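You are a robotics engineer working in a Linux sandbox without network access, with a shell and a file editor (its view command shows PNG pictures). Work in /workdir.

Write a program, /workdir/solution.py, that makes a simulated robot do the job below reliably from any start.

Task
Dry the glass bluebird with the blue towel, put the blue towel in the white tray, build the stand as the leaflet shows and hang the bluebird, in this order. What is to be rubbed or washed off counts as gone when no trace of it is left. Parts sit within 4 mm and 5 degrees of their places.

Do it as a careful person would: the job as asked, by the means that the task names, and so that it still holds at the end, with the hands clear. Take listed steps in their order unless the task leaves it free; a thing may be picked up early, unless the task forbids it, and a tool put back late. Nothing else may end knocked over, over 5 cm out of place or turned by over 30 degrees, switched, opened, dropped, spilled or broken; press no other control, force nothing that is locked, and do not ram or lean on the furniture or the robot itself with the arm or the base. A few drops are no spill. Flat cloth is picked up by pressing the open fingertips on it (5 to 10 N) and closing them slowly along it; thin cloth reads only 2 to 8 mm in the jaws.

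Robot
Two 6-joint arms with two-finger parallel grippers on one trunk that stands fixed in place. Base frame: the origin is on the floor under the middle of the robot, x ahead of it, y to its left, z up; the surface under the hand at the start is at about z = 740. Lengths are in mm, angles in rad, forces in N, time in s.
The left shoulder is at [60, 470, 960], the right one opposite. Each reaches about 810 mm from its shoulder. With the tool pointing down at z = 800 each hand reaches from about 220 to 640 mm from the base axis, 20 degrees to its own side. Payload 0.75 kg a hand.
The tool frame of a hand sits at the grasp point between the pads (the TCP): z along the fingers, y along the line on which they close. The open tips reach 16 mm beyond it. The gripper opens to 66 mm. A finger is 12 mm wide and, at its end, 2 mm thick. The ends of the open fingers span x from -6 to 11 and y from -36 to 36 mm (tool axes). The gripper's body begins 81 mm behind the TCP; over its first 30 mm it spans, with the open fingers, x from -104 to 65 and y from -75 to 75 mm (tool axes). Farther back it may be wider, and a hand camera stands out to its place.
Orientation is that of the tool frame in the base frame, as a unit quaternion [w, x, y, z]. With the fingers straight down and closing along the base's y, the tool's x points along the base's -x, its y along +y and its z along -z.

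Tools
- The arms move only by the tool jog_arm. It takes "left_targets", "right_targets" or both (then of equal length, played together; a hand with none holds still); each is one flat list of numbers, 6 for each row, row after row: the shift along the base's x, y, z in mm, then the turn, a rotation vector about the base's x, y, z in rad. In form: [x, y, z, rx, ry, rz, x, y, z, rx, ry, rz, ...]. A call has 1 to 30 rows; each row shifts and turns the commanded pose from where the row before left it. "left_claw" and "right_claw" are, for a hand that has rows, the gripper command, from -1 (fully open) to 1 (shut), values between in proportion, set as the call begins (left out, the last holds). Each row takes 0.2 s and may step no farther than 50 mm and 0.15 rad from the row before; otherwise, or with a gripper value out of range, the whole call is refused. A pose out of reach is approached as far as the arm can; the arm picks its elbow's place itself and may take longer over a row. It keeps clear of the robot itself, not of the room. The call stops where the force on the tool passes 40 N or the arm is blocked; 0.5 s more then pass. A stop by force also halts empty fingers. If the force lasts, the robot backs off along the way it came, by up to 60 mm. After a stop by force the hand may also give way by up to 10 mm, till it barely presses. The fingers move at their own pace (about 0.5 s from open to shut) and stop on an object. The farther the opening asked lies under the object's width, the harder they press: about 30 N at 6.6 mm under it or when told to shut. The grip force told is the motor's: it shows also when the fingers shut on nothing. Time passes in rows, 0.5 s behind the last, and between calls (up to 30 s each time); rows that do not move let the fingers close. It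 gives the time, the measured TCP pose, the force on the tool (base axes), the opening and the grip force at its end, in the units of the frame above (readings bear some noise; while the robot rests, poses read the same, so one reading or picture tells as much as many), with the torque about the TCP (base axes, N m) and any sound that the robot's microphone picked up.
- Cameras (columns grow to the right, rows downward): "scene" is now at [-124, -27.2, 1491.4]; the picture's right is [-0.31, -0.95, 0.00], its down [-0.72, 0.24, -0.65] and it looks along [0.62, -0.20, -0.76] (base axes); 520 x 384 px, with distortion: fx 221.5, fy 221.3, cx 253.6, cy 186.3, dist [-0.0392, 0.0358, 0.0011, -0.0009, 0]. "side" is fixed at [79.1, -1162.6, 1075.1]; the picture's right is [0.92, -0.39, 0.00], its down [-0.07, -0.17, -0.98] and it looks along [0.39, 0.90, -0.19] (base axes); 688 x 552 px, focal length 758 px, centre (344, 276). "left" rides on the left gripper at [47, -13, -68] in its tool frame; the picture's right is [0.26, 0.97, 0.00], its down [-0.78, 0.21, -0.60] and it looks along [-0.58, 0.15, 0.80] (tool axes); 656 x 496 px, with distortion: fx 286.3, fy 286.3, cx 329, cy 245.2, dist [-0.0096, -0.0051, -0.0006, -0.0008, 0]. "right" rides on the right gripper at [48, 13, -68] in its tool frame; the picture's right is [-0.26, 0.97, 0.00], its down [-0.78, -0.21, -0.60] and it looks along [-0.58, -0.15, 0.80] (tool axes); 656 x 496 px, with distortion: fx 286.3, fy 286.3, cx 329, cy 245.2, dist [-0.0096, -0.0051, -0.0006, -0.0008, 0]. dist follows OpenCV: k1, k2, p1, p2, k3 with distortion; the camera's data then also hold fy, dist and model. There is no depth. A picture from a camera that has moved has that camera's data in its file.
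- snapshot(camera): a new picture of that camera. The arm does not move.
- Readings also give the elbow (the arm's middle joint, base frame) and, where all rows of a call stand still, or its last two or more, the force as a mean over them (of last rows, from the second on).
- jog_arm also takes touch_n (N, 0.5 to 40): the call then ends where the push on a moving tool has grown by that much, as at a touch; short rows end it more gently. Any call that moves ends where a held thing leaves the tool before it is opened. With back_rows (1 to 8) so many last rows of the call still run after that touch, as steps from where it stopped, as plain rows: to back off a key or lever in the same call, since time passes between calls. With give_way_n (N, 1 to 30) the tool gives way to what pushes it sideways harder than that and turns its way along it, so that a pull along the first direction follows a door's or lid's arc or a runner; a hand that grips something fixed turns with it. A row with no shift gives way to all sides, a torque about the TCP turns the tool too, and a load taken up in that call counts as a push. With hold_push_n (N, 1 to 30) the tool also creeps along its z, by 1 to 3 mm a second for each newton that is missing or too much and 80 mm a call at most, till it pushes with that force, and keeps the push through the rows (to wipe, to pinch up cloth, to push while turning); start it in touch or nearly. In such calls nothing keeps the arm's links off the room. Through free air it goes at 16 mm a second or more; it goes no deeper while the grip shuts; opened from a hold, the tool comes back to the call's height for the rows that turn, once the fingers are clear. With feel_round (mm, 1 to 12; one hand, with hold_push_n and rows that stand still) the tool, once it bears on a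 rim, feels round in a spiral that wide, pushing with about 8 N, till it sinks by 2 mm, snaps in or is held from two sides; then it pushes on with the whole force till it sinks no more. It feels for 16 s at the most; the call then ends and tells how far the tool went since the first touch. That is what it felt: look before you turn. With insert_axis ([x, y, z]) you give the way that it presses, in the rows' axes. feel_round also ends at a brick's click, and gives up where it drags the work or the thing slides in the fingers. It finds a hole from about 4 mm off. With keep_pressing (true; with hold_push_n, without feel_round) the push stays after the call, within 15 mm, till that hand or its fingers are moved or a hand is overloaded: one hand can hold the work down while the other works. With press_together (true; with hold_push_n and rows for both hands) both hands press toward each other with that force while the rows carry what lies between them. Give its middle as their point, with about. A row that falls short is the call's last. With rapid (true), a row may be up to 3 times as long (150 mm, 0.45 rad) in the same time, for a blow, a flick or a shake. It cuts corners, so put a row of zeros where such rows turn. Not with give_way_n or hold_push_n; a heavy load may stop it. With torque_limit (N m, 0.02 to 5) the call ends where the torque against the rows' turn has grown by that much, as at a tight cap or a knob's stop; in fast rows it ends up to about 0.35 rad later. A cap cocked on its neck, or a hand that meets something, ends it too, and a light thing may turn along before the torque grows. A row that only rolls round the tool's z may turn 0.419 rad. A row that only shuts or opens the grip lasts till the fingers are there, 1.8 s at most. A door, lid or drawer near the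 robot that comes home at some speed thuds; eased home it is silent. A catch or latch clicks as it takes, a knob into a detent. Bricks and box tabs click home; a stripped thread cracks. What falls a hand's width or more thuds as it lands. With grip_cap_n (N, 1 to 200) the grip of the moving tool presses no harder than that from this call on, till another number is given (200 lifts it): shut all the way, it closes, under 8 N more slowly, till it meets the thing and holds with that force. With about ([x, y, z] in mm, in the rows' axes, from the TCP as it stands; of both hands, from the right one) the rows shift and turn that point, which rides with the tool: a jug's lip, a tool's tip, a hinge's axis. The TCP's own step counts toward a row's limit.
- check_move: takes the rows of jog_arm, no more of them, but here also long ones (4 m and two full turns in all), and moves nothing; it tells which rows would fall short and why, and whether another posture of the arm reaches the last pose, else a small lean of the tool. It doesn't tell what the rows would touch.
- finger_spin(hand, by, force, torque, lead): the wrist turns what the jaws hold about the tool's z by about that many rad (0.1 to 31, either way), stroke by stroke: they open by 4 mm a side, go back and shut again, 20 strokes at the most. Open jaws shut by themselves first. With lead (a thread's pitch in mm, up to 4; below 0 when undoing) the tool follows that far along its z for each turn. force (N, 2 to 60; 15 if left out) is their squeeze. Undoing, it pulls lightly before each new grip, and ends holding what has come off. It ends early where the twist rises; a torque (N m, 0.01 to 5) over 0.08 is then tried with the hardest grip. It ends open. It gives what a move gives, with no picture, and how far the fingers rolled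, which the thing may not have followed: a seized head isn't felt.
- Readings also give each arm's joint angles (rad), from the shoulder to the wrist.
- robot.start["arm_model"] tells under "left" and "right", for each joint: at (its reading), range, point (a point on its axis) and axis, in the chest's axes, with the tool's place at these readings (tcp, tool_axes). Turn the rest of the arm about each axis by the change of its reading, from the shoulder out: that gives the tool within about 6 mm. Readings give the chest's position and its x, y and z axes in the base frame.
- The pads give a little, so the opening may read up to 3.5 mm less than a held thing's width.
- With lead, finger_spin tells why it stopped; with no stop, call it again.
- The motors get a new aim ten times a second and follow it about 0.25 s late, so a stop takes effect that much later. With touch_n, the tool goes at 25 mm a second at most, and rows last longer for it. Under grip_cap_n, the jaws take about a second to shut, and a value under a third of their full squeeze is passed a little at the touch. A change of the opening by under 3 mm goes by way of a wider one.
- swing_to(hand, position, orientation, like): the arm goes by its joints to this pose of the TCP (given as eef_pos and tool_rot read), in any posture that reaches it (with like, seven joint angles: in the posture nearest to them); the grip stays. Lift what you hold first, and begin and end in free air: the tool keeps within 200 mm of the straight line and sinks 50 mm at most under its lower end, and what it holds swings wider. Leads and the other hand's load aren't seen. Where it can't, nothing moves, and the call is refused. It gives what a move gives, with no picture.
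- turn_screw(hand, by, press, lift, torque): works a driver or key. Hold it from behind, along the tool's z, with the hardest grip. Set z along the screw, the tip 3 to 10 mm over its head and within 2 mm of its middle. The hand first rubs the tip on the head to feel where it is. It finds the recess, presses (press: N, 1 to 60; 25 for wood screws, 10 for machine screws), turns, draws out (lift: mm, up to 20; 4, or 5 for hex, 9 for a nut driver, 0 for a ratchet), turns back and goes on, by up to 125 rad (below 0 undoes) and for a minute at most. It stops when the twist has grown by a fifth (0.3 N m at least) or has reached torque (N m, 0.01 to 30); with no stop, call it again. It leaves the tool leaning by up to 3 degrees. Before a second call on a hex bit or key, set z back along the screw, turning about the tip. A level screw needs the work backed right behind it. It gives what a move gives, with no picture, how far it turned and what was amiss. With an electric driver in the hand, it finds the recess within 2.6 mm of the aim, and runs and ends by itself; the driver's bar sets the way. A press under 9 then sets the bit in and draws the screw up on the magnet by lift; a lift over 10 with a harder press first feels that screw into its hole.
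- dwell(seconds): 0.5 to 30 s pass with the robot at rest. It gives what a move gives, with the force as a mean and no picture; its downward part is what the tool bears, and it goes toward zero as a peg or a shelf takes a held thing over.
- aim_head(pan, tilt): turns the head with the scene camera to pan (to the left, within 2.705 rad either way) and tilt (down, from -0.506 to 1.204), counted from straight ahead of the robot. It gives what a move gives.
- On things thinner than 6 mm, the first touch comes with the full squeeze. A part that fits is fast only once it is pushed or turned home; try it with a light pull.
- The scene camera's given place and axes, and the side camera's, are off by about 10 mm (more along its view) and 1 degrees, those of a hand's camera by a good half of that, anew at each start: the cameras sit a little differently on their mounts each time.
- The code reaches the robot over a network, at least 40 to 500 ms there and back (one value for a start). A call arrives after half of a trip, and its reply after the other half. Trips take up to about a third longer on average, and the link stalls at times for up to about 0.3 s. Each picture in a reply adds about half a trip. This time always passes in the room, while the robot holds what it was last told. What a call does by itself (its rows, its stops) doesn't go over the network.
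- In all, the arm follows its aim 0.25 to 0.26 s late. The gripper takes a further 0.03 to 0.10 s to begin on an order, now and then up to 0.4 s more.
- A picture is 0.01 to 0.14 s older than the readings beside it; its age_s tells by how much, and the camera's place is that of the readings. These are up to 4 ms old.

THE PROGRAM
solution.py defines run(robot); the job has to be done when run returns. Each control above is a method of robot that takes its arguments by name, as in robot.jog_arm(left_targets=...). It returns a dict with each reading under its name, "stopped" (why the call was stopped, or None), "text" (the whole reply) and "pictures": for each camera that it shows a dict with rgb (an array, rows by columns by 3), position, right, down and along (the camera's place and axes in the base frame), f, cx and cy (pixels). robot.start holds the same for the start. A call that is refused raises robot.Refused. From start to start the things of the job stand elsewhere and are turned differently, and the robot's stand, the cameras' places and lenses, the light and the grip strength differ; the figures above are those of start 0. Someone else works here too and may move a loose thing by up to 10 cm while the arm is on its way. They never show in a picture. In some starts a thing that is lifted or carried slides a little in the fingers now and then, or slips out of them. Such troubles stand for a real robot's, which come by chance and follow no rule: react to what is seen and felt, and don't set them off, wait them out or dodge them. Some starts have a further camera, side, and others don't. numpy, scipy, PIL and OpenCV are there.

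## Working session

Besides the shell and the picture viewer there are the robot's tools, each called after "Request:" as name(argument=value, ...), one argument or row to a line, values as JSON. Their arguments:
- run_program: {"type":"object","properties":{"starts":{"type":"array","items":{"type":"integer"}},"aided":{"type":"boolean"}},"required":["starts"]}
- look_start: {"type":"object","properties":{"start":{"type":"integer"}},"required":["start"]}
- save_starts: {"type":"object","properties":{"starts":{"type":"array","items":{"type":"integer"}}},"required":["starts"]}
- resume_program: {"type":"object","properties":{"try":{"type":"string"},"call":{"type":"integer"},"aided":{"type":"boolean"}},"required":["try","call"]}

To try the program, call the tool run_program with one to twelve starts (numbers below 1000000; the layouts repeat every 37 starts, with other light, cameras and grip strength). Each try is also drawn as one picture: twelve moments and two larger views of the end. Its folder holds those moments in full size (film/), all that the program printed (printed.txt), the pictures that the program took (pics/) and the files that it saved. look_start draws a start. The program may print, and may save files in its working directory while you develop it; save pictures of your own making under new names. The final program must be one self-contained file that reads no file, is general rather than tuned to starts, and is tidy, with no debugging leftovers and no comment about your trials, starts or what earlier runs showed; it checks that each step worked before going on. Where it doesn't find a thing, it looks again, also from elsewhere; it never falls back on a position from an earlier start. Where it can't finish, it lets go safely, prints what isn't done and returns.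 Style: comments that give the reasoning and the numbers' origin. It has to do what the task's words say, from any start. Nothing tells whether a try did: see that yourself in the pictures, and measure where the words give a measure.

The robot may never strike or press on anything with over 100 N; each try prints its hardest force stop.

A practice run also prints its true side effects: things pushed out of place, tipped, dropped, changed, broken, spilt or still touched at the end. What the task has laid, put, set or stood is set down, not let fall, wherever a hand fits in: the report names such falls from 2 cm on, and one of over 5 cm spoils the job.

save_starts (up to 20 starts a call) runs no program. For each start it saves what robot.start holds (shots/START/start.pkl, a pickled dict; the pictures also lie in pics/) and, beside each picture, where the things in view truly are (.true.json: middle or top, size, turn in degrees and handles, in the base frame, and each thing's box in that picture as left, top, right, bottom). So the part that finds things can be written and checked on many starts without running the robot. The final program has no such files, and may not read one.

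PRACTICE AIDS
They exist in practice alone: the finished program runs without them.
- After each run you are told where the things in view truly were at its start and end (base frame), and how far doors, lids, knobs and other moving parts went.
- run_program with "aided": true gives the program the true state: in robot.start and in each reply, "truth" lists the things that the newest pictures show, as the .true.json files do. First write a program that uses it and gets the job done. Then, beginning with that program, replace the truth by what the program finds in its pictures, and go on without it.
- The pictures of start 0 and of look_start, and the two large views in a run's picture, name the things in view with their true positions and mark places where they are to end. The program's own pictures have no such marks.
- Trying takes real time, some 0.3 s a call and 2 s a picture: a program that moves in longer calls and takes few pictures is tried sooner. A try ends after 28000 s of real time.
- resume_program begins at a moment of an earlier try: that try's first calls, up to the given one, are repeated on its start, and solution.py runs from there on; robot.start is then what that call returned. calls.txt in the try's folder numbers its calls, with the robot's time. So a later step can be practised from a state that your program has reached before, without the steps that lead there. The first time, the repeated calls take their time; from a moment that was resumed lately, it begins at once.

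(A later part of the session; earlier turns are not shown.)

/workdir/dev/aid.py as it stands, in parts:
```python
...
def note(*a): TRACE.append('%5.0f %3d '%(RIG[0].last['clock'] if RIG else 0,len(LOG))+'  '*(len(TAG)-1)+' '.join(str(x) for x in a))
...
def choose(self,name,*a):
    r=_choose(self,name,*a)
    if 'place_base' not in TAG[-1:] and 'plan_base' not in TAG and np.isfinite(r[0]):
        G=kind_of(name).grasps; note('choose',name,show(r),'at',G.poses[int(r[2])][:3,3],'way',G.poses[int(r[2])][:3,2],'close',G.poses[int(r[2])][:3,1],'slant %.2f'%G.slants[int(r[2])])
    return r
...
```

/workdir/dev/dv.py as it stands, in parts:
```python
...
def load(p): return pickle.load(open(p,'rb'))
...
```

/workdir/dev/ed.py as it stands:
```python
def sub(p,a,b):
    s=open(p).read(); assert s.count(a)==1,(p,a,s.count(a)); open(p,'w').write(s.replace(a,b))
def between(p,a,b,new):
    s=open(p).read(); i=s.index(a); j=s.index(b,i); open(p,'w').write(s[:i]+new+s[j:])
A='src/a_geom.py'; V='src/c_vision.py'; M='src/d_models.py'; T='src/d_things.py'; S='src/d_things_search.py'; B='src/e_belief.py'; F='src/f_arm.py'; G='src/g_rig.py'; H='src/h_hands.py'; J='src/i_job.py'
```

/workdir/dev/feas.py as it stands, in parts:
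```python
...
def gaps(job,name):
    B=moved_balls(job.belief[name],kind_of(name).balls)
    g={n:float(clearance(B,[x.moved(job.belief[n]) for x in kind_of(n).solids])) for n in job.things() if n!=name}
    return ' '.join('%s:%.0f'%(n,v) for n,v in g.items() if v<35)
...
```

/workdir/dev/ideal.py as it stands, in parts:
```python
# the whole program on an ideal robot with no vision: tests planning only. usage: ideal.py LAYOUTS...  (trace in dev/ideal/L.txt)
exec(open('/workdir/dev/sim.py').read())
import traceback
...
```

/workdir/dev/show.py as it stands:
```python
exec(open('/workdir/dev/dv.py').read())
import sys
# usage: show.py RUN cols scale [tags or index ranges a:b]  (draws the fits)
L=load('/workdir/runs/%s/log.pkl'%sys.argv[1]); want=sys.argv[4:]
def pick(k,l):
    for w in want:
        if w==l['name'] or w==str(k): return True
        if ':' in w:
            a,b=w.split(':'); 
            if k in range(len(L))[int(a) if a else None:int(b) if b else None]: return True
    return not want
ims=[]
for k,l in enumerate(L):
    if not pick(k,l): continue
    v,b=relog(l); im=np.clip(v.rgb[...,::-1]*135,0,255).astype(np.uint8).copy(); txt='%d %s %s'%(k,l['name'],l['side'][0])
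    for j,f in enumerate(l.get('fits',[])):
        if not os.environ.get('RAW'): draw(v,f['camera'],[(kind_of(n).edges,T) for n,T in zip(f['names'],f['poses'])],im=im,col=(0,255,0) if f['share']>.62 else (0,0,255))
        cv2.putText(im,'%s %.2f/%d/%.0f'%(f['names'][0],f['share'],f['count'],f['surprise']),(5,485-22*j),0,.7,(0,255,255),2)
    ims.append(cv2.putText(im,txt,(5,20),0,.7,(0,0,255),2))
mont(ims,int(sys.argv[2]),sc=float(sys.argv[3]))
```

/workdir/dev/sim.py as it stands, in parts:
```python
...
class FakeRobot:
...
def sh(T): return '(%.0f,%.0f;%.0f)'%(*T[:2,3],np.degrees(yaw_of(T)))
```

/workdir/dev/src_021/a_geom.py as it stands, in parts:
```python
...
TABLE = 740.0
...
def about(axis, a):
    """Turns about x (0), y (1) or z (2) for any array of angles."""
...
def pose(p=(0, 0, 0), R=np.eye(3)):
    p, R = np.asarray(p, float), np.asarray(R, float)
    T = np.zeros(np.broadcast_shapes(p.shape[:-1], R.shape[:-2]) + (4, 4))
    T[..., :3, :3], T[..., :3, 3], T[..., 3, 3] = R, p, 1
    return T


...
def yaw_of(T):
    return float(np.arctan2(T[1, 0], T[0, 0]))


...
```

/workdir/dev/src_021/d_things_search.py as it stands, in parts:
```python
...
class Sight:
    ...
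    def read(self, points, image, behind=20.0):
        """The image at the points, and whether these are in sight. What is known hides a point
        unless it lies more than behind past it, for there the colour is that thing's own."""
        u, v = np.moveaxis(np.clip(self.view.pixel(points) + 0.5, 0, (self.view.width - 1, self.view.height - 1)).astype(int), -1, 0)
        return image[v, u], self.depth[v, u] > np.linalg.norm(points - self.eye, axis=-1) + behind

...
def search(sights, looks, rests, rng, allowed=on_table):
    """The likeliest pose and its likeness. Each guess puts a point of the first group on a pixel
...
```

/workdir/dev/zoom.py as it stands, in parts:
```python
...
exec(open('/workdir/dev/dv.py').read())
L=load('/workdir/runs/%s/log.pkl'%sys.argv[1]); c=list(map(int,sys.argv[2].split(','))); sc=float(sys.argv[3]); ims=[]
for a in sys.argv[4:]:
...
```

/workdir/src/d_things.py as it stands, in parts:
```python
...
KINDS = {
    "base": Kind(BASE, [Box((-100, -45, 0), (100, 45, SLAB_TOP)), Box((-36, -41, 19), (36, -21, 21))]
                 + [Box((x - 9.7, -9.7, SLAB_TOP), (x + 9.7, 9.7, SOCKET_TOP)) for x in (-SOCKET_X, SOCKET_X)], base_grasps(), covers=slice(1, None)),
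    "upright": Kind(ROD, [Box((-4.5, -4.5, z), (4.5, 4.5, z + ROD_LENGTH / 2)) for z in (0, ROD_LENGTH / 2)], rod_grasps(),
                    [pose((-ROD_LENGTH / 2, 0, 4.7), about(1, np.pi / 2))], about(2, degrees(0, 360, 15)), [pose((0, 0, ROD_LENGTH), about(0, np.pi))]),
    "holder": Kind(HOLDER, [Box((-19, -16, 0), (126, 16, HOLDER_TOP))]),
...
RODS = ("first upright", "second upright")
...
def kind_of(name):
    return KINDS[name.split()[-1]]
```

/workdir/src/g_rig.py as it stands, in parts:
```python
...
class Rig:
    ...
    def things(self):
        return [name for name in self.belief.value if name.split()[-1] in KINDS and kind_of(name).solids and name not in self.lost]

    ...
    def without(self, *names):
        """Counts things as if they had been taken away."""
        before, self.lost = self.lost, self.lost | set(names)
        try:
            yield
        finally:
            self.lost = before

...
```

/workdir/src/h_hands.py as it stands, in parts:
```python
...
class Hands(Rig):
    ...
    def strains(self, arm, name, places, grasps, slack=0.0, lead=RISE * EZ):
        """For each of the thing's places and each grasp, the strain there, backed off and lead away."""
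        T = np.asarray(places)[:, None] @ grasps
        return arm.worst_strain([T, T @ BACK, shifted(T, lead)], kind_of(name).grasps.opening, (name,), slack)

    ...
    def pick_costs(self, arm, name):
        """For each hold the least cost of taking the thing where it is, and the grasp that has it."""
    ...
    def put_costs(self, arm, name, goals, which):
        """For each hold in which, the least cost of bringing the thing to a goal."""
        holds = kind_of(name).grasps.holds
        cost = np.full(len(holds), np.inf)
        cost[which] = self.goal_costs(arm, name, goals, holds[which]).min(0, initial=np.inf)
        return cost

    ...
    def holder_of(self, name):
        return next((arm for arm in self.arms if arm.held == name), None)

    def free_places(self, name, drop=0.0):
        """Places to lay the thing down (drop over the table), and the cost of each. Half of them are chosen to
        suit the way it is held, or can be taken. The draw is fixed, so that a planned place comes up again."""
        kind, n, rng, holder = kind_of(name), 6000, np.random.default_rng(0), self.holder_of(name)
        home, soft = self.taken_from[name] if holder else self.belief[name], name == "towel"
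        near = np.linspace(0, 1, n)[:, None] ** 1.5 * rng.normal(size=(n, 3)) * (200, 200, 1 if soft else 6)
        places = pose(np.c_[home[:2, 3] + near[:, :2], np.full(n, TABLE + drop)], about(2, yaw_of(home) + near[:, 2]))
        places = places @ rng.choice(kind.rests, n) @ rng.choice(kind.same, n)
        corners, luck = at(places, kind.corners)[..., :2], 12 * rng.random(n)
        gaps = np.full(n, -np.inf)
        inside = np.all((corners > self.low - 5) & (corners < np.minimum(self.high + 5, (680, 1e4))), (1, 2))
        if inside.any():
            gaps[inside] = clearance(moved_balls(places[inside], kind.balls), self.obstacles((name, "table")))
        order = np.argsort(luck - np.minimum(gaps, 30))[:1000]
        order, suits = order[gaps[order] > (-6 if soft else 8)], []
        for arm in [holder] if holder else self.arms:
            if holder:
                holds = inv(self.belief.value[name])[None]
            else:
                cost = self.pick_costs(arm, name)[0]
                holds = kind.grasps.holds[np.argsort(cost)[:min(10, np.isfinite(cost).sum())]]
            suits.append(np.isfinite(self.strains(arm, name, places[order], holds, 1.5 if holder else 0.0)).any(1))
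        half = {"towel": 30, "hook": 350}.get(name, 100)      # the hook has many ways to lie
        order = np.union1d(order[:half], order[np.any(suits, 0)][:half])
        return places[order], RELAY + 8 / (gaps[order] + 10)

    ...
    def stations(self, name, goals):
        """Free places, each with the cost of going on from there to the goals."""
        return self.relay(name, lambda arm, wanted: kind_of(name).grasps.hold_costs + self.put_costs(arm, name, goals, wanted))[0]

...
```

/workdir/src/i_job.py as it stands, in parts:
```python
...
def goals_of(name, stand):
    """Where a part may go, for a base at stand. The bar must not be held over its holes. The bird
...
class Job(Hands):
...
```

View /workdir/dev/m.png

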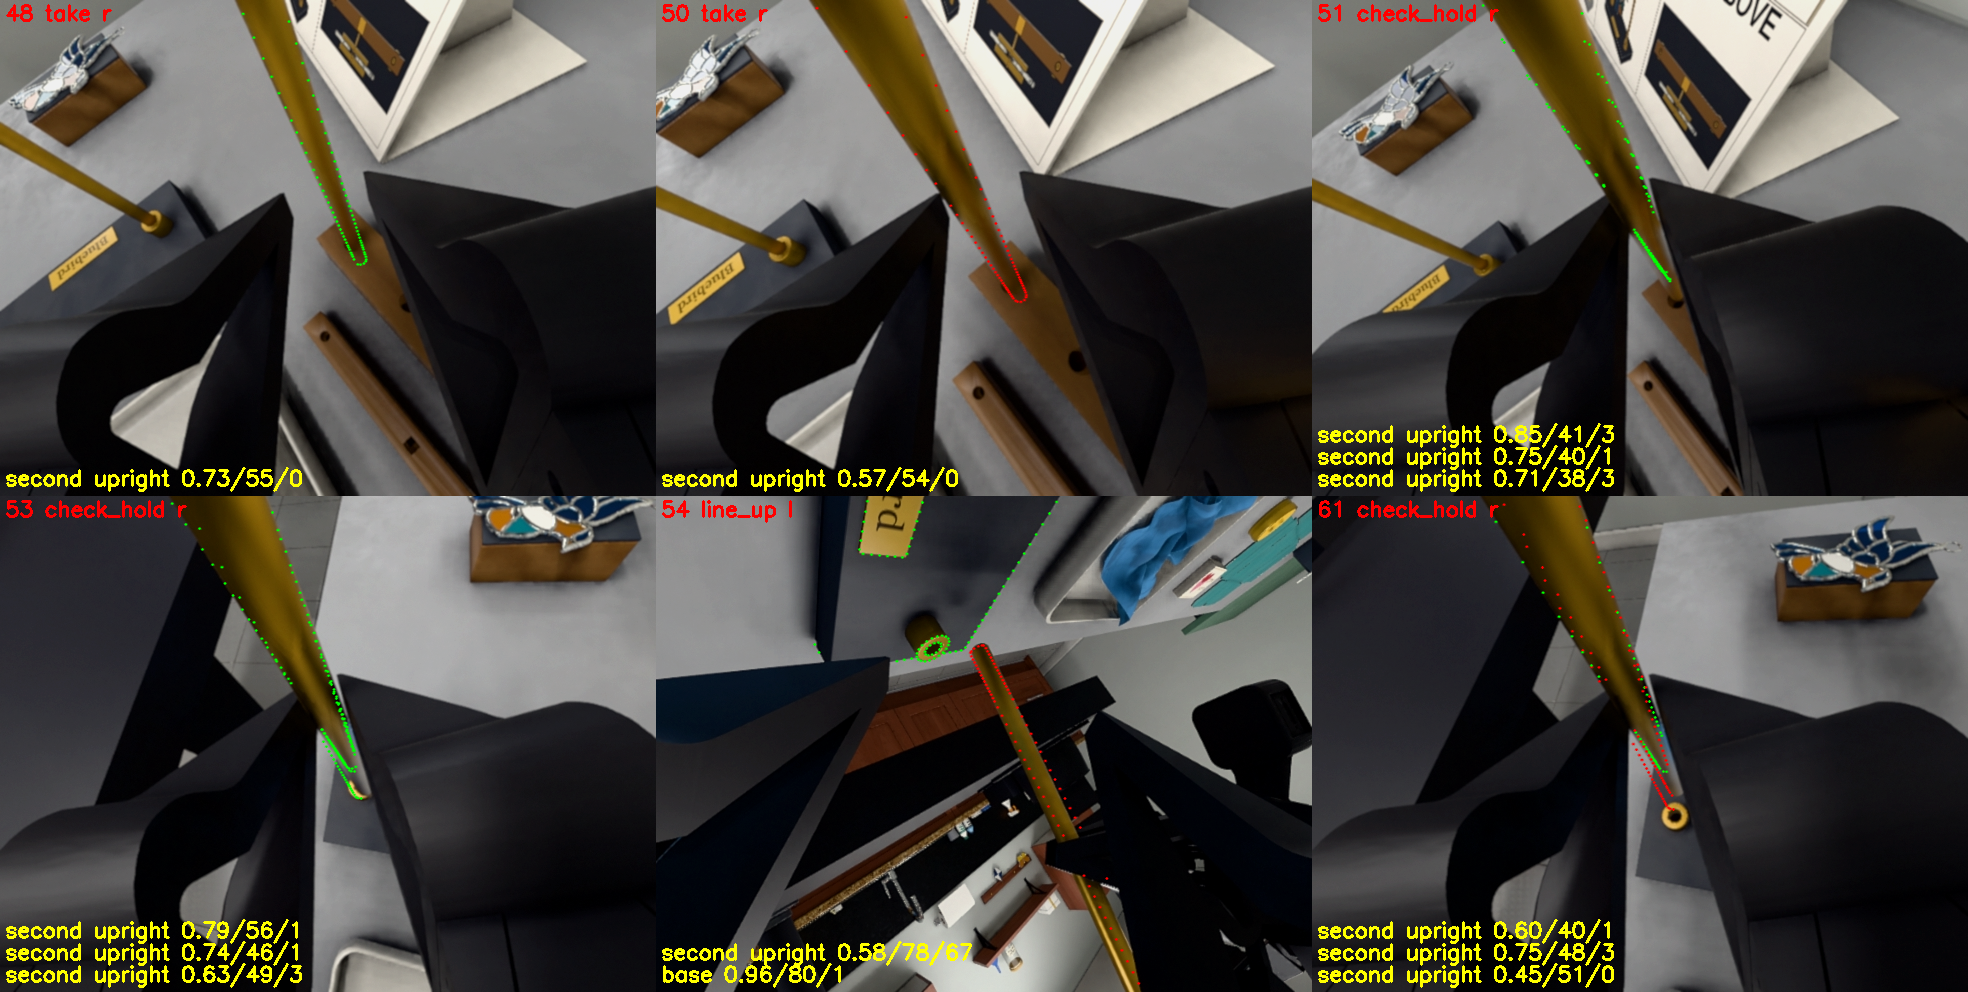

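```bash
cd /workdir && python3 - <<'E'
import glob,re
for f in sorted(glob.glob('runs/02[016]*/trace.txt')):
    L=open(f).read().split('\n'); out=[]
    for i,l in enumerate(L):
        if ' pinch ' in l:
            m=next((x for x in L[i+1:i+3] if 'line miss' in x),None)
            if not m: continue
            F=re.search(r'F \[(.*?)\]',m).group(1).split()
            e=next((x for x in L[i+2:i+9] if 'line miss' in x or 'TROUBLE' in x),'')
            out.append('%s F%s %s'%(l.split()[3],F[2],'TR' if 'TROUBLE' in e else e.split()[-1]))
    print(f[5:17],' | '.join(out))
E
cat > /tmp/b.py <<'E'
exec(open('/workdir/dev/sim.py').read())
def from_log(run,i=-1):
    L=pickle.load(open('/workdir/runs/%s/log.pkl'%run,'rb'))[i]; job=Job(FakeRobot()); b=job.belief
    b.value,b.parent,b.joints,b.slot,b.P=L['value'],L['parent'],L['joints'],L['slot'],L['P'].astype(float)
    for n in job.things(): job.note(n)
    job.lost=L['lost']; job.low[1]=min(job.low[1],b['block'][1,3]-685); return job
job=from_log('026_start247'); b=job.belief
for n in job.things(): print(n,b[n][:3,3].round(),sh(b[n]))
print(job.low,job.high)
goals=goals_of('bar',b['base']); G=KINDS['bar'].grasps
for arm in job.arms:
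    c,k=job.pick_costs(arm,'bar'); p=job.put_costs(arm,'bar',goals,np.ones(len(c),bool))
    print(arm.side,'pick',np.isfinite(c).sum(),c.min(),'put',np.isfinite(p).sum(),p.min(),'both',(c+p).min())
with job.without(*RODS):
  for arm in job.arms:
    c,k=job.pick_costs(arm,'bar'); print(arm.side,'no rods pick',np.isfinite(c).sum(),c.min())
for n in ('tray','holder','leaflet','base'):
  with job.without(n):
    c,k=job.pick_costs(job.right,'bar'); print('no',n,np.isfinite(c).sum(),c.min())
E
python3 /tmp/b.py; sed -n '/place_base/,/mount first/p' runs/026_start247/trace.txt | cut -c1-120
```

```text
020_start187 L F16. 1.9 | R F13. 1.7
020_start192 L F14. 2.2 | R F16. 2.1
020_start193 L F16. 2.3 | R F16. 2.2
020_start195 L F21. 1.8 | R F10. 2.7
020_start196 L F24. 2.3 | R F17. 2.2
020_start204 L F22. 1.8 | R F17. 2.3
020_start207 L F19. 2.2 | R F13. 2.2
020_start213 L F18. 1.9 | R F12. 2.4
020_start214 L F19. 2.1 | R F16. 1.8
020_start215 L F14. 2.0 | L F14. 2.3 | R F17. 1.9
020_start217 L F16. 1.8 | R F14. 2.2
020_start220 L F10. 2.4 | R F17. 2.4
021_start222 L F11. 2.3 | R F14. 2.1
021_start223 L F16. 2.2 | R F15. 2.2
021_start225 L F18. 2.0 | R F13. 1.6
021_start226 L F19. 2.1 | R F12. 1.8
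021_start227 L F16. 2.1 | R F13. 2.3
021_start234 L F17. 1.9 | R F17. 2.7
021_start236 L F12. 2.1 | R F18. 2.1
021_start239 L F14. 1.8 | R F18. 2.0
021_start240 L F18. 1.8 | R F11. 1.8
021_start242 L F11. 1.9 | R F19. 1.9
021_start243 L F15. 2.1 | R F17. 1.9
021_start246 L F15. 1.9 | R F15. 2.1
026_start228 L F20. 2.1 | R F16. 2.0
026_start231 L F24. TR | L F24. TR | L F22. TR | L F21. 1.9 | R F10. 2.2
026_start235 L F17. 2.1 | R F14. 2.3
026_start237 L F12. 2.2 | R F15. 1.6
026_start238 L F16. 2.3 | R F10. 2.6
026_start245 L F22. 2.1 | L F21. TR | L F19. 2.3
026_start247 L F13. 2.0 | R F15. 2.3
026_start248 L F16. 2.0 | R F14. 2.2
026_start249 L F18. 2.3 | R F15. 1.9
026_start253 L F16. 2.1 | R F12. 2.1
026_start255 L F16. 2.3 | R F14. 2.0
026_start256 L F11. 2.3 | R F14. 2.1
base [438. -37. 740.] (438,-37;144)
leaflet [665. -84. 740.] (665,-84;-98)
holder [ 591. -233.  740.] (591,-233;-90)
first upright [498. -82. 745.] (498,-82;144)
second upright [377.   7. 745.] (377,7;144)
bird [489. 167. 785.] (489,167;-90)
block [490. 165. 740.] (490,165;-90)
tray [ 377. -315.  740.] (377,-315;-99)
bar [ 540. -292.  748.] (540,-292;-90)
towel [ 380. -357.  744.] (380,-357;171)
hook [ 389. -123.  757.] (389,-123;165)
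[ 280.01 -519.96] [606.8  220.05]
left pick 0 inf put 156 0.6219018720943279 both inf
right pick 77 1.4450241311082683 put 108 0.5156473481125194 both inf
left no rods pick 0 inf
right no rods pick 83 1.4450241311082683
no tray 78 1.4450241311082683
no holder 85 0.8696064127237173
no leaflet 77 1.4450241311082683
no base 77 1.4450241311082683
  230  27 place_base
  230  27   locate base
  234  28     fit base 1.00/205/2 d0.1/0.0
  234  28   relay bar . -> <G102:7.2,.> 2s
  234  28   relay hook . -> <G389:5.3,.> 3s
  234  28   plan_base . inf -> <22.04,.,.> 4s
  234  28   plan_base . 14.04 -> . 3s
  234  28   drag 1 .
  234  28     take L base 324
  259  29       fit base 0.96/101/0 d0.0/0.0
  261  30       fit base 0.95/61/0 d0.1/0.0
  264  31       fit base 0.96/56/0 d0.0/0.0
  277  31     line miss [ 6.2  6.1 -1.9] F [-7. 20.  3.] gap 17.2
  277  31     recover
  277  31       let_go L (443,-30,740;151) .
  281  31         line miss [ 1.3  0.4 -3.7] F [ 1. -2. -6.] gap 31.5
  281  31   locate base
  291  32     NOFIT base 1.00/204/4 d9.6/7.7
  291  32     NOFIT base 1.00/202/2 d1.4/1.1
  291  32     fit base 1.00/204/4 d9.6/7.7
  291  32   relay bar . -> <G101:7.2,.> 2s
  291  32   relay hook . -> <G349:5.3,.> 3s
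  291  32   plan_base . 17.20 -> . 4s
  291  32   plan_base . 10.20 -> . 4s
  291  32 mount first upright
```

```bash
cd /workdir && sed -n '197,203p' runs/026_start247/trace.txt | cut -c1-150; cat >> /tmp/b.py <<'E'
print(b['bar'].round(2))
arm=job.right
c,k=job.pick_costs(arm,'bar'); p=job.put_costs(arm,'bar',goals,np.ones(len(c),bool))
def d(h): T=G.holds[h]; return (int(round(T[0,3]/10)*10),tuple(np.round(T[:3,2],1).tolist()))
print('pick',sorted(set(d(h) for h in np.flatnonzero(np.isfinite(c)))))
print('put',sorted(set(d(h) for h in np.flatnonzero(np.isfinite(p)))))
pl,fees=job.free_places('bar'); print(len(pl)); st=job.stations('bar',goals); print(len(st.poses))
ok=np.isfinite(job.strains(arm,'bar',pl,G.holds[np.isfinite(c)])).any(1)
print('reachable with pick holds',ok.sum(),[ (sh(T),round(T[2,2],1)) for T in pl[ok]][:40])
print('stations',[(sh(T),round(T[2,2],1)) for T in st.poses][:60])
E
python3 /tmp/b.py | tail -12 | cut -c1-1800
```

```text
  466  57 mount bar
  466  57   locate bar
  473  58     fit bar 0.97/134/4 d0.3/0.0
  473  58   relay bar . -> <G26:6.8,.> 2s
  473  58   TROUBLE no hand can get a fitting hold of the bar
  473  58 recover
  473  58 mount bar
no leaflet 77 1.4450241311082683
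no base 77 1.4450241311082683
[[  -0.01    1.     -0.    539.55]
 [  -1.     -0.01   -0.   -292.14]
 [  -0.      0.      1.    748.01]
 [   0.      0.      0.      1.  ]]
pick [(-90, (0.2, 0.0, -1.0)), (-80, (-0.6, 0.0, -0.8)), (-80, (-0.4, 0.0, -0.9)), (-80, (-0.2, 0.0, -1.0)), (-80, (0.0, 0.0, -1.0)), (-80, (0.2, 0.0, -1.0)), (-80, (0.4, 0.0, -0.9)), (-70, (-0.7, 0.0, -0.7)), (-70, (-0.6, 0.0, -0.8)), (-70, (-0.4, 0.0, -0.9)), (-70, (-0.2, 0.0, -1.0)), (-50, (0.2, 0.0, -1.0)), (-50, (0.4, 0.0, -0.9)), (-40, (-0.6, 0.0, -0.8)), (-40, (-0.4, 0.0, -0.9)), (-40, (-0.2, 0.0, -1.0)), (-40, (0.0, 0.0, -1.0)), (-40, (0.2, 0.0, -1.0)), (-40, (0.4, 0.0, -0.9)), (-30, (-0.7, 0.0, -0.7)), (-30, (-0.6, 0.0, -0.8)), (-30, (-0.4, 0.0, -0.9)), (-30, (-0.2, 0.0, -1.0)), (-10, (0.2, 0.0, -1.0)), (-10, (0.4, 0.0, -0.9)), (-10, (0.6, 0.0, -0.8)), (0, (-0.6, 0.0, -0.8)), (0, (-0.4, 0.0, -0.9)), (0, (-0.2, 0.0, -1.0)), (0, (0.0, 0.0, -1.0)), (0, (0.2, 0.0, -1.0)), (0, (0.4, 0.0, -0.9)), (0, (0.6, 0.0, -0.8)), (10, (-0.7, 0.0, -0.7)), (10, (-0.6, 0.0, -0.8)), (10, (-0.4, 0.0, -0.9)), (10, (-0.2, 0.0, -1.0)), (30, (0.2, 0.0, -1.0)), (30, (0.4, 0.0, -0.9)), (30, (0.6, 0.0, -0.8)), (30, (0.7, 0.0, -0.7)), (40, (-0.6, 0.0, -0.8)), (40, (-0.4, 0.0, -0.9)), (40, (-0.2, 0.0, -1.0)), (40, (0.0, 0.0, -1.0)), (40, (0.2, 0.0, -1.0)), (40, (0.4, 0.0, -0.9)), (40, (0.6, 0.0, -0.8)), (50, (-0.7, 0.0, -0.7)), (50, (-0.6, 0.0, -0.8)), (50, (-0.4, 0.0, -0.9)), (50, (-0.2, 0.0, -1.0)), (70, (0.2, 0.0, -1.0)), (70, (0.4, 0.0, -0.9)), (70, (0.6, 0.0, -0.8)), (70, (0.7, 0.0, -0.7)), (80, (-0.6, 0.0, -0.8)), (80, (-0.4, 0.0, -0.9)), (80, (-0.2, 0.0, -1.0)), (80, (0.0, 0.0, -1.0)), (80, (0.2, 0.0, -1.0)), (80, (0.4, 0.0, -0.9)), (80, (0.6, 0.0, -0.8)), (90, (-0.9, 0.0, -0.5)), (90, (-0.7, 0.0, -0.7)), (90, (-0.6,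 0.0, -0.8)), (90, (-0.4, 0.0, -0.9)), (90, (-0.2, 0.0, -1.0))]
put [(-50, (0.2, -1.0, 0.0)), (-50, (0.2, 1.0, 0.0)), (-50, (0.4, -0.9, 0.0)), (-50, (0.4, 0.9, 0.0)), (-50, (0.6, -0.8, 0.0)), (-50, (0.6, 0.8, 0.0)), (-50, (0.7, -0.7, 0.0)), (-50, (0.7, 0.7, 0.0)), (-50, (0.9, -0.5, 0.0)), (-50, (0.9, 0.5, 0.0)), (-40, (-0.6, -0.8, 0.0)), (-40, (-0.6, 0.8, 0.0)), (-40, (-0.4, -0.9, 0.0)), (-40, (-0.4, 0.9, 0.0)), (-40, (-0.2, -1.0, 0.0)), (-40, (-0.2, 1.0, 0.0)), (-40, (0.0, -1.0, 0.0)), (-40, (0.0, 1.0, 0.0)), (-40, (0.2, -1.0, 0.0)), (-40, (0.2, 1.0, 0.0)), (-40, (0.4, -0.9, 0.0)), (-40, (0.4, 0.9, 0.0)), (-40, (0.6, -0.8, 0.0)), (-40, (0.6, 0.8, 0.0)), (-30, (-0.7, -0.7, 0.0)), (-30, (-0.7, 0.7, 0.0)), (-30, (-0.6, -0.8, 0.0)), (-30, (-0.6, 0.8, 0.0)), (-30, (-0.4, -0.9, 0.0)), (-30, (-0.4, 0.9, 0.0)), (-30, (-0.2, -1.0, 0.0)), (-30, (-0.2, 1.0, 0.0)), (-10, (0.2, -1.0, 0.0)), (-10, (0.2, 1.0, 0.0)), (-10, (0.4, -0.9, 0.0)), (-10, (0.4, 0.9, 0.0)), (-10, (0.6, -0.8, 0.0)), (-10, (0.6, 0.8, 0.0)), (-10, (0.7, -0.7, 0.0)), (-10, (0.7, 0.7, 0.0)), (-10, (0.9, -0.5, 0.0)), (-10, (0.9, 0.5, 0.0)), (0, (-0.6, -0.8, 0.0)), (0, (-0.6, 0.8, 0.0)), (0, (-0.4, -0.9, 0.0)), (0, (-0.4, 0.9, 0.0)), (0, (-0.2, -1.0, 0.0)), (0, (-0.2, 1.0, 0.0)), (0, (0.2, -1.0, 0.0)), (0, (0.2, 1.0, 0.0)), (0, (0.4, -0.9, 0.0)), (0, (0.4, 0.9, 0.0)), (0, (0.6, -0.8, 0.0)), (0, (0.6, 0.8, 0.0)), (10, (-0.9, -0.5, 0.0)), (10, (-0.9, 0.5, 0.0)), (10, (-0.7, -0.7, 0.0)), (10, (-0.7, 0.7, 0.0)), (10, (-0.6, -0.8, 0.0)), (10, (-0.6, 0.8, 0.0)), (10, (-0.4, -0.9, 0.0)), (10, (-0.4, 0.9, 0.0)), (10, (-0.2, -1.0, 0.0)), (10, (-0.2, 1.0, 0.0)), (30, (0.2, -1.0, 0.0)), (30, (0.2, 1.0, 0.0)), (30, (0.4, -0.9, 0.0)), (30, (0.4, 0.9, 0.0)), (30, (0.6, -0.8, 0.0)), (30, (0.6, 0.8, 0.0)), (30, (0.7, -0.7, 0.0)), (30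, (0.7, 0.7, 0.0)), (40, (-0.6, -0.8, 0.0)), (40, (-0.6, 0.8, 0
168
26
reachable with pick holds 100 [('(540,-292;90)', np.float64(1.0)), ('(540,-292;90)', np.float64(1.0)), ('(540,-292;-90)', np.float64(1.0)), ('(539,-292;90)', np.float64(1.0)), ('(539,-292;-90)', np.float64(1.0)), ('(540,-292;90)', np.float64(1.0)), ('(540,-292;-90)', np.float64(1.0)), ('(539,-292;-90)', np.float64(1.0)), ('(540,-292;89)', np.float64(1.0)), ('(540,-292;-91)', np.float64(1.0)), ('(539,-293;-91)', np.float64(1.0)), ('(539,-292;88)', np.float64(1.0)), ('(539,-293;-90)', np.float64(1.0)), ('(539,-292;-91)', np.float64(1.0)), ('(540,-292;-91)', np.float64(1.0)), ('(540,-292;-90)', np.float64(1.0)), ('(539,-293;-91)', np.float64(1.0)), ('(540,-291;88)', np.float64(1.0)), ('(539,-292;88)', np.float64(1.0)), ('(540,-293;91)', np.float64(1.0)), ('(540,-292;-90)', np.float64(1.0)), ('(540,-293;89)', np.float64(1.0)), ('(540,-291;-91)', np.float64(1.0)), ('(540,-293;88)', np.float64(1.0)), ('(539,-293;91)', np.float64(1.0)), ('(538,-290;-90)', np.float64(1.0)), ('(537,-291;95)', np.float64(1.0)), ('(537,-292;-93)', np.float64(1.0)), ('(540,-294;-90)', np.float64(1.0)), ('(538,-293;92)', np.float64(1.0)), ('(538,-290;90)', np.float64(1.0)), ('(539,-290;-89)', np.float64(1.0)), ('(537,-295;-89)', np.float64(1.0)), ('(533,-293;-87)', np.float64(1.0)), ('(535,-294;-91)', np.float64(1.0)), ('(536,-299;89)', np.float64(1.0)), ('(539,-295;-90)', np.float64(1.0)), ('(537,-294;93)', np.float64(1.0)), ('(530,-295;93)', np.float64(1.0)), ('(535,-290;-89)', np.float64(1.0))]
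stations [('(540,-292;90)', np.float64(0.0)), ('(539,-296;90)', np.float64(0.0)), ('(536,-293;-90)', np.float64(-0.0)), ('(536,-290;89)', np.float64(0.0)), ('(537,-287;-92)', np.float64(-0.0)), ('(530,-296;92)', np.float64(0.0)), ('(533,-292;96)', np.float64(0.0)), ('(523,-306;-81)', np.float64(-0.0)), ('(535,-293;92)', np.float64(0.0)), ('(525,-294;85)', np.float64(0.0)), ('(534,-298;87)', np.float64(0.0)), ('(521,-293;-88)', np.float64(-0.0)), ('(526,-306;-99)', np.float64(0.0)), ('(531,-280;-98)', np.float64(-0.0)), ('(520,-299;82)', np.float64(0.0)), ('(524,-313;89)', np.float64(0.0)), ('(523,-303;95)', np.float64(0.0)), ('(526,-299;84)', np.float64(0.0)), ('(522,-223;-105)', np.float64(0.0)), ('(523,-337;98)', np.float64(0.0)), ('(517,-253;-98)', np.float64(-0.0)), ('(515,-296;-94)', np.float64(0.0)), ('(509,-302;-99)', np.float64(0.0)), ('(529,-328;-90)', np.float64(0.0)), ('(525,-427;113)', np.float64(0.0)), ('(536,-212;-94)', np.float64(-0.0))]
```

```bash
cd /workdir && cat > /tmp/e.py <<'E'
exec(open('dev/ed.py').read())
sub(H,'''        order = np.argsort(luck - np.minimum(gaps, 30))[:1000]
        order, suits = order[gaps[order] > (-6 if soft else 8)], []
''','''        order = np.argsort(luck - np.minimum(gaps, 30))
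        cells = np.round(np.c_[places[order, :2, 3] / 15, 2.4 * places[order, :3, :3].reshape(-1, 9)])
        order = order[np.sort(np.unique(cells, axis=0, return_index=True)[1])[:1000]]       # one of each that are much alike
        order, suits = order[gaps[order] > (-6 if soft else 8)], []
''')
E
python3 /tmp/e.py; cat >> /tmp/b.py <<'E'
picks={a:job.pick_costs(a,'bar') for a in job.arms}
print(job.choose('bar',st,picks))
E
python3 /tmp/b.py | tail -6 | sed 's/np.float64//g' | cut -c1-1500
```

```text
put [(-50, (0.2, -1.0, 0.0)), (-50, (0.2, 1.0, 0.0)), (-50, (0.4, -0.9, 0.0)), (-50, (0.4, 0.9, 0.0)), (-50, (0.6, -0.8, 0.0)), (-50, (0.6, 0.8, 0.0)), (-50, (0.7, -0.7, 0.0)), (-50, (0.7, 0.7, 0.0)), (-50, (0.9, -0.5, 0.0)), (-50, (0.9, 0.5, 0.0)), (-40, (-0.6, -0.8, 0.0)), (-40, (-0.6, 0.8, 0.0)), (-40, (-0.4, -0.9, 0.0)), (-40, (-0.4, 0.9, 0.0)), (-40, (-0.2, -1.0, 0.0)), (-40, (-0.2, 1.0, 0.0)), (-40, (0.0, -1.0, 0.0)), (-40, (0.0, 1.0, 0.0)), (-40, (0.2, -1.0, 0.0)), (-40, (0.2, 1.0, 0.0)), (-40, (0.4, -0.9, 0.0)), (-40, (0.4, 0.9, 0.0)), (-40, (0.6, -0.8, 0.0)), (-40, (0.6, 0.8, 0.0)), (-30, (-0.7, -0.7, 0.0)), (-30, (-0.7, 0.7, 0.0)), (-30, (-0.6, -0.8, 0.0)), (-30, (-0.6, 0.8, 0.0)), (-30, (-0.4, -0.9, 0.0)), (-30, (-0.4, 0.9, 0.0)), (-30, (-0.2, -1.0, 0.0)), (-30, (-0.2, 1.0, 0.0)), (-10, (0.2, -1.0, 0.0)), (-10, (0.2, 1.0, 0.0)), (-10, (0.4, -0.9, 0.0)), (-10, (0.4, 0.9, 0.0)), (-10, (0.6, -0.8, 0.0)), (-10, (0.6, 0.8, 0.0)), (-10, (0.7, -0.7, 0.0)), (-10, (0.7, 0.7, 0.0)), (-10, (0.9, -0.5, 0.0)), (-10, (0.9, 0.5, 0.0)), (0, (-0.6, -0.8, 0.0)), (0, (-0.6, 0.8, 0.0)), (0, (-0.4, -0.9, 0.0)), (0, (-0.4, 0.9, 0.0)), (0, (-0.2, -1.0, 0.0)), (0, (-0.2, 1.0, 0.0)), (0, (0.2, -1.0, 0.0)), (0, (0.2, 1.0, 0.0)), (0, (0.4, -0.9, 0.0)), (0, (0.4, 0.9, 0.0)), (0, (0.6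, -0.8, 0.0)), (0, (0.6, 0.8, 0.0)), (10, (-0.9, -0.5, 0.0)), (10, (-0.9, 0.5, 0.0)), (10, (-0.7, -0.7, 0.0)), (10, (-0.7, 0.7, 0.0)), (10, (-0.6, -0.8, 0.0)), (10, (-0.6, 0.8, 0.0)), (10, (-0.4, -0.9, 0.0)), (10,
164
34
reachable with pick holds 100 [('(539,-292;90)', (1.0)), ('(539,-295;-90)', (1.0)), ('(537,-283;77)', (1.0)), ('(538,-295;103)', (1.0)), ('(535,-295;92)', (1.0)), ('(526,-300;-100)', (1.0)), ('(534,-288;-88)', (1.0)), ('(530,-291;-104)', (1.0)), ('(530,-300;102)', (1.0)), ('(523,-294;77)', (1.0)), ('(523,-279;-95)', (1.0)), ('(532,-280;91)', (1.0)), ('(529,-289;103)', (1.0)), ('(528,-289;76)', (1.0)), ('(517,-319;75)', (1.0)), ('(534,-252;-99)', (1.0)), ('(514,-277;74)', (1.0)), ('(552,-281;89)', (1.0)), ('(543,-252;86)', (1.0)), ('(512,-298;-98)', (1.0)), ('(518,-315;-105)', (1.0)), ('(507,-281;92)', (1.0)), ('(522,-310;-71)', (1.0)), ('(524,-293;-107)', (1.0)), ('(515,-288;-79)', (1.0)), ('(515,-303;105)', (1.0)), ('(525,-272;85)', (1.0)), ('(501,-290;-107)', (1.0)), ('(542,-325;97)', (1.0)), ('(535,-312;-69)', (1.0)), ('(509,-274;102)', (1.0)), ('(526,-268;-94)', (1.0)), ('(547,-343;-81)', (1.0)), ('(498,-245;-65)', (1.0)), ('(544,-353;-66)', (1.0)), ('(526,-328;-97)', (1.0)), ('(506,-348;-102)', (1.0)), ('(524,-342;92)', (1.0)), ('(497,-277;79)', (1.0)), ('(532,-273;70)', (1.0))]
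stations [('(539,-292;-90)', (0.0)), ('(536,-293;-90)', (-0.0)), ('(536,-290;89)', (0.0)), ('(537,-287;-92)', (-0.0)), ('(533,-292;96)', (0.0)), ('(535,-293;92)', (0.0)), ('(534,-298;87)', (0.0)), ('(516,-276;-97)', (-0.0)), ('(521,-293;-88)', (-0.0)), ('(526,-306;-99)', (0.0)), ('(531,-280;-98)', (-0.0)), ('(537,-272;-96)', (0.0)), ('(519,-292;-100)', (0.0)), ('(521,-274;-79)', (0.0)), ('(524,-313;89)', (0.0)), ('(521,-260;-101)', (0.0)), ('(523,-303;95)', (0.0)), ('(526,-292;88)', (0.0)), ('(526,-299;84)', (0.0)), ('(522,-256;72)', (0.0)), ('(508,-265;-94)', (0.0)), ('(522,-223;-105)', (0.0)), ('(523,-337;98)', (0.0)), ('(517,-253;-98)', (-0.0)), ('(509,-302;-99)', (0.0)), ('(529,-328;-90)', (0.0)), ('(529,-315;96)', (-0.0)), ('(517,-267;75)', (0.0)), ('(509,-288;-93)', (-0.0)), ('(525,-427;113)', (0.0)), ('(506,-298;-99)', (-0.0)), ('(501,-363;89)', (0.0)), ('(536,-212;-94)', (-0.0)), ('(514,-234;-99)', (0.0))]
(inf, None, None)
```

```bash
cd /workdir && cat > /tmp/e.py <<'E'
exec(open('dev/ed.py').read())
between(H,'        kind, n, rng, holder = kind_of(name), 6000','        places = places @ rng.choice(kind.rests','''        kind, n, rng, holder = kind_of(name), 9000, np.random.default_rng(0), self.holder_of(name)
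        home, soft = self.taken_from[name] if holder else self.belief[name], name == "towel"
        near = np.linspace(0, 1, n)[:, None] ** 1.5 * rng.normal(size=(n, 3)) * (200, 200, 1 if soft else 6)
        spots = home[:2, 3] + near[:, :2]
        if not soft:        # a part may have to go far, for the other arm to take it
            spots[n // 2:] = rng.uniform(self.low, self.high, (n // 2, 2))
        places = pose(np.c_[spots, np.full(n, TABLE + drop)], about(2, yaw_of(home) + near[:, 2]))
''')
E
python3 /tmp/e.py; python3 /tmp/b.py | tail -5 | sed 's/np.float64//g' | cut -c1-900
```

```text
171
140
reachable with pick holds 101 [('(537,-292;89)', (1.0)), ('(535,-292;-90)', (1.0)), ('(534,-293;87)', (1.0)), ('(531,-285;87)', (1.0)), ('(528,-294;105)', (1.0)), ('(527,-288;76)', (1.0)), ('(530,-292;-89)', (1.0)), ('(524,-302;97)', (1.0)), ('(539,-276;-88)', (1.0)), ('(535,-301;103)', (1.0)), ('(534,-294;-77)', (1.0)), ('(524,-301;-104)', (1.0)), ('(531,-293;-92)', (1.0)), ('(536,-293;-90)', (1.0)), ('(531,-309;-76)', (1.0)), ('(531,-315;-106)', (1.0)), ('(523,-278;-78)', (1.0)), ('(534,-322;85)', (1.0)), ('(518,-277;73)', (1.0)), ('(522,-277;88)', (1.0)), ('(521,-314;104)', (1.0)), ('(504,-301;82)', (1.0)), ('(519,-269;-102)', (1.0)), ('(494,-307;-92)', (1.0)), ('(513,-283;64)', (1.0)), ('(532,-318;-91)', (1.0)), ('(511,-306;-93)', (1.0)), ('(518,-252;-96)', (1.0)), ('(511,-268;90)', (1.0)), ('(524,-312;99)', (1.0)), ('(524,-298;-76)', (1.0)), ('(511,-323;-94)', (1.0)), ('(526,-282;-1
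stations [('(540,-292;89)', (0.0)), ('(539,-291;-90)', (0.0)), ('(539,-293;-89)', (-0.0)), ('(536,-293;91)', (0.0)), ('(537,-292;89)', (1.0)), ('(535,-292;-90)', (1.0)), ('(534,-293;87)', (1.0)), ('(532,-287;-85)', (-0.0)), ('(536,-286;-92)', (-0.0)), ('(533,-300;95)', (0.0)), ('(531,-285;87)', (1.0)), ('(536,-286;90)', (0.0)), ('(528,-294;105)', (1.0)), ('(524,-294;97)', (0.0)), ('(527,-288;76)', (1.0)), ('(530,-286;-94)', (0.0)), ('(531,-271;-90)', (-0.0)), ('(530,-292;-89)', (1.0)), ('(524,-302;97)', (1.0)), ('(539,-276;-88)', (1.0)), ('(535,-301;103)', (1.0)), ('(534,-294;-77)', (1.0)), ('(525,-308;-86)', (-0.0)), ('(524,-301;-104)', (1.0)), ('(526,-298;98)', (0.0)), ('(531,-293;-92)', (1.0)), ('(536,-293;-90)', (1.0)), ('(523,-307;-84)', (0.0)), ('(512,-285;80)', (0.0)), ('(531,-309;-76)', (1.0)), ('(531,-315;-106)', (1.0)), ('(530,-273;-100)', (0.0)), ('(523,-278;-78)', (1.0)), ('(
((9.78577894578277), <__main__.Arm object at 0x7f012396ca50>, np.int64(11300))
```

```bash
cd /workdir && sed -n '/mount bird/,$p' runs/026_start235/trace.txt | grep -v "upright\|fit ba" | cut -c1-140; grep -B8 -A8 "press moved" runs/026*/trace.txt | cut -c1-130; python3 dev/show.py 026_start235 3 1 -4 -3 -2 -1
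```

```text
  772  92 mount bird
  772  92   locate bird
  776  93     fit bird 0.98/248/1 d0.1/0.0
  776  93   choose bird <3.74,L,16> at [ 14.8 -31.7  18.1] way [ 0.  -0.2 -1. ] close [1. 0. 0.] slant 0.00
  776  93   take L bird 16
  786  94     fit bird 0.98/180/0 d0.0/0.0
  788  95     fit bird 0.94/173/1 d0.0/0.0
  792  96     fit bird 0.94/175/1 d0.0/0.0
  799  96     line miss [-1.9  0.9 -4.2] F [ 3. -2. -8.] gap 44.8
  801  96     line miss [-2.2  1.2 -3.4] F [ 4. -3. -7.] gap 44.8
  801  96     check_hold L
  801  97       fit bird 0.89/166/20 d2.0/3.2
  801  97   best_goal L G12:0.0 -> (419,54,873;-162) 0s
  820  97   check_hold L
  820  98     fit bird 0.93/167/1 d0.2/0.3
  823  98   line miss [ 0.4 -1.2  1. ] F [-4.  5.  4.] gap 44.8
  823  98   line_up L . 170 0.80
  828  99     fit hook 0.83/64/1 d0.2/0.5
  828  99     fit bird 1.00/67/3 d0.2/0.2
  836 100     fit hook 0.97/40/2 d0.2/0.7
  836 100     fit bird 0.86/78/2 d0.1/0.1
  836 101   fit bird 0.89/167/0 d0.1/0.0
  839 101   line miss [-0.2 -1.3 -0.1] F [-5.  3.  5.] gap 44.8
  840 101   line miss [-0.3  0.3 -0.7] F [-6.  4.  5.] gap 44.9
  842 101   line miss [-0.7  0.7  0. ] F [-6.  5.  5.] gap 44.9
  844 101   line miss [ 1.4 -1.2  5.2] F [-4.  3.  8.] gap 44.5
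  846 101   line miss [ 1.6 -0.8 -0.1] F [  4.  -3. -11.] gap 44.5
  846 101   let_go L (0,-28,-78;0) . hook
  847 101     rest moved [ 0.8 -0.6  0.7] F [-3.  5. -0.]
  850 101     line miss [ 1.4 -1.2  0.6] F [ 5. -5. -9.] gap 65.8
  850 101   locate bird
  861 102       NOFIT hook 0.47/43/2 d0.0/0.2
  861 102       fit bird 0.98/248/8 d4.2/12.8
  861 102     seated bird -> True 12s
  861 102 withdraw
runs/026_start231/trace.txt-  485  49     line miss [-0.7  2.8  3.5] F [-7. -6.  3.] gap 9.3
runs/026_start231/trace.txt-  485  50     fit base 0.75/186/0 d0.0/0.0
runs/026_start231/trace.txt-  485  50     fit first upright 0.73/49/1 d0.0/0.0
runs/026_start231/trace.txt-  487  50     line miss [-0.1  0.6 -0.2] F [2. 3. 3.] gap 9.3
runs/026_start231/trace.txt-  487  51     fit base 0.71/178/0 d0.0/0.0
runs/026_start231/trace.txt-  487  51     fit first upright 0.65/52/0 d0.0/0.0
runs/026_start231/trace.txt-  490  51     line miss [-0.   1.2  4.2] F [-6. -7.  6.] gap 9.3
runs/026_start231/trace.txt-  492  51     line miss [ 2.2  3.5 20.6] F [ -8. -10.  13.] gap 9.3
runs/026_start231/trace.txt:  494  51     press moved [ -1.8  -3.6 -23.5] F [2. 2. 9.]
runs/026_start231/trace.txt-  494  51     let_go R (-76,0,4;0) . base
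runs/026_start231/trace.txt-  497  51       jaws moved [1.1 0.2 1.9]
runs/026_start231/trace.txt-  499  51       line miss [ -3.6  -0.2 -14.5] F [ 13.  16. -10.] gap 23.2
runs/026_start231/trace.txt-  499  51   locate first upright
runs/026_start231/trace.txt-  515  52       fit base 0.98/192/1 d0.1/0.0
runs/026_start231/trace.txt-  515  52       fit first upright 0.94/87/0 d0.0/0.2
runs/026_start231/trace.txt-  515  52     seated first upright -> True 19s
runs/026_start231/trace.txt-  515  52 mount second upright
--
runs/026_start247/trace.txt-  372  42     line miss [-0.3 -1.2 -0.9] F [-6. -9.  2.] gap 9.1
runs/026_start247/trace.txt-  372  43     fit base 0.94/134/0 d0.1/0.0
runs/026_start247/trace.txt-  372  43     fit first upright 0.88/58/0 d0.1/0.0
runs/026_start247/trace.txt-  373  43     line miss [-0.   0.9  0.8] F [-5. -6.  3.] gap 9.1
runs/026_start247/trace.txt-  373  44     fit base 0.91/133/0 d0.1/0.0
runs/026_start247/trace.txt-  373  44     fit first upright 0.81/57/0 d0.0/0.0
runs/026_start247/trace.txt-  375  44     line miss [ 0.6  0.7 -0.1] F [0. 0. 4.] gap 9.1
runs/026_start247/trace.txt-  377  44     line miss [ 2.8  2.9 12.3] F [-5. -4. 12.] gap 9.1
runs/026_start247/trace.txt:  379  44     press moved [-0.6 -0.3 -0.9] F [-2. -1. 17.]
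runs/026_start247/trace.txt-  379  44     let_go R (-76,0,4;0) . base
runs/026_start247/trace.txt-  383  44       line miss [-0.3 -0.2 -1.9] F [ 8.  9. -7.] gap 23.0
runs/026_start247/trace.txt-  383  44   locate first upright
runs/026_start247/trace.txt-  394  45       fit base 0.91/148/3 d0.3/0.0
runs/026_start247/trace.txt-  394  45       fit first upright 0.95/91/0 d1.1/0.0
runs/026_start247/trace.txt-  394  45     seated first upright -> True 15s
runs/026_start247/trace.txt-  394  45 mount second upright
runs/026_start247/trace.txt-  394  45   locate second upright
--
runs/026_start248/trace.txt-  442  56     line miss [-0.6  0.  -1.5] F [-0. -1.  2.] gap 9.1
runs/026_start248/trace.txt-  442  57     fit base 1.00/65/0 d0.0/0.0
runs/026_start248/trace.txt-  442  57     fit second upright 0.89/63/0 d0.0/0.0
runs/026_start248/trace.txt-  444  57     line miss [-1.3  0.5 -0.6] F [-0.  0.  3.] gap 9.1
runs/026_start248/trace.txt-  444  58     fit base 0.97/64/0 d0.0/0.0
runs/026_start248/trace.txt-  444  58     fit second upright 0.81/63/0 d0.0/0.0
runs/026_start248/trace.txt-  446  58     line miss [0.3 0.4 2.1] F [2. 0. 3.] gap 9.1
runs/026_start248/trace.txt-  448  58     line miss [ 1.6  2.7 10.1] F [-2. -5. 11.] gap 9.2
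runs/026_start248/trace.txt:  450  58     press moved [-1.  -2.  -6.5] F [ 2.  1. 13.]
runs/026_start248/trace.txt-  450  58     let_go R (76,0,4;0) . base
runs/026_start248/trace.txt-  454  58       line miss [-0.2  1.  -3.1] F [ 7.  8. -8.] gap 23.2
runs/026_start248/trace.txt-  454  58   locate second upright
runs/026_start248/trace.txt-  464  59       fit base 0.97/179/3 d0.1/0.0
runs/026_start248/trace.txt-  464  59       fit second upright 0.98/88/1 d0.1/0.3
runs/026_start248/trace.txt-  464  59     seated second upright -> True 13s
runs/026_start248/trace.txt-  464  59 mount bar
runs/026_start248/trace.txt-  464  59   set_aside hook (405,-46,740;154)
--
runs/026_start255/trace.txt-  403  50     fit first upright 0.87/15/0 d0.0/0.0
runs/026_start255/trace.txt-  403  50     fit second upright 0.91/66/0 d0.0/0.0
runs/026_start255/trace.txt-  404  50     line miss [-0.  -0.7  0.2] F [-2. -3.  3.] gap 9.0
runs/026_start255/trace.txt-  404  51     fit base 0.96/156/0 d0.0/0.0
runs/026_start255/trace.txt-  404  51     fit first upright 0.87/15/0 d0.0/0.0
runs/026_start255/trace.txt-  404  51     fit second upright 0.93/68/0 d0.1/0.0
runs/026_start255/trace.txt-  406  51     line miss [0.7 1.2 1.3] F [-3. -1.  4.] gap 9.0
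runs/026_start255/trace.txt-  409  51     line miss [ 1.5  1.4 10.7] F [-6. -4. 12.] gap 9.0
runs/026_start255/trace.txt:  411  51     press moved [-1.9 -1.2 -7.6] F [ 2.  1. 15.]
runs/026_start255/trace.txt-  411  51     let_go R (76,0,4;0) . base
runs/026_start255/trace.txt-  415  51       line miss [-1.  -1.1 -4.4] F [ 9.  5. -8.] gap 22.8
runs/026_start255/trace.txt-  415  51   locate second upright
runs/026_start255/trace.txt-  425  52       fit base 0.90/171/1 d0.1/0.0
runs/026_start255/trace.txt-  425  52       fit second upright 0.85/89/0 d0.0/0.1
runs/026_start255/trace.txt-  425  52     seated second upright -> True 12s
runs/026_start255/trace.txt-  425  52 mount bar
runs/026_start255/trace.txt-  425  52   set_aside hook (494,-3,740;-89)
--
runs/026_start255/trace.txt-  663  91     line miss [-0.1 -0.  -0.2] F [ 2. -0.  3.] gap 12.5
runs/026_start255/trace.txt-  663  92     fit base 1.00/21/0 d0.0/0.0
runs/026_start255/trace.txt-  663  92     NOFIT first upright 1.00/7/0 d0.0/0.0
runs/026_start255/trace.txt-  663  92     fit second upright 0.85/48/0 d0.0/0.0
runs/026_start255/trace.txt-  663  92     fit bar 0.90/103/0 d0.0/0.1
runs/026_start255/trace.txt-  663  92     fit hook 0.92/71/0 d0.0/0.1
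runs/026_start255/trace.txt-  665  92     line miss [-0.4 -0.2 -1. ] F [ 3. -1.  4.] gap 12.5
runs/026_start255/trace.txt-  667  92     line miss [ 1.  -1.3  9.4] F [ 4. -3.  9.] gap 12.5
runs/026_start255/trace.txt:  669  92     press moved [-0.6  0.9 -2. ] F [ 8. -3. 18.]
runs/026_start255/trace.txt-  669  92     let_go L (0,0,8;0) . bar
runs/026_start255/trace.txt-  673  92       line miss [-0.4  1.4 -4.1] F [ 15. -10.  -2.] gap 24.7
runs/026_start255/trace.txt-  673  92   locate hook
runs/026_start255/trace.txt-  681  93       fit base 1.00/12/0 d0.0/0.0
runs/026_start255/trace.txt-  681  93       fit bar 0.86/113/1 d0.9/0.2
runs/026_start255/trace.txt-  681  93       fit hook 0.73/49/0 d0.1/0.4
runs/026_start255/trace.txt-  681  93     seated hook -> True 11s
runs/026_start255/trace.txt-  681  93 mount birdTraceback (most recent call last):
  File "/workdir/dev/show.py", line 20, in <module>
    mont(ims,int(sys.argv[2]),sc=float(sys.argv[3]))
    ~~~~^^^^^^^^^^^^^^^^^^^^^^^^^^^^^^^^^^^^^^^^^^^^
  File "<string>", line 16, in mont
ValueError: max() iterable argument is empty
```

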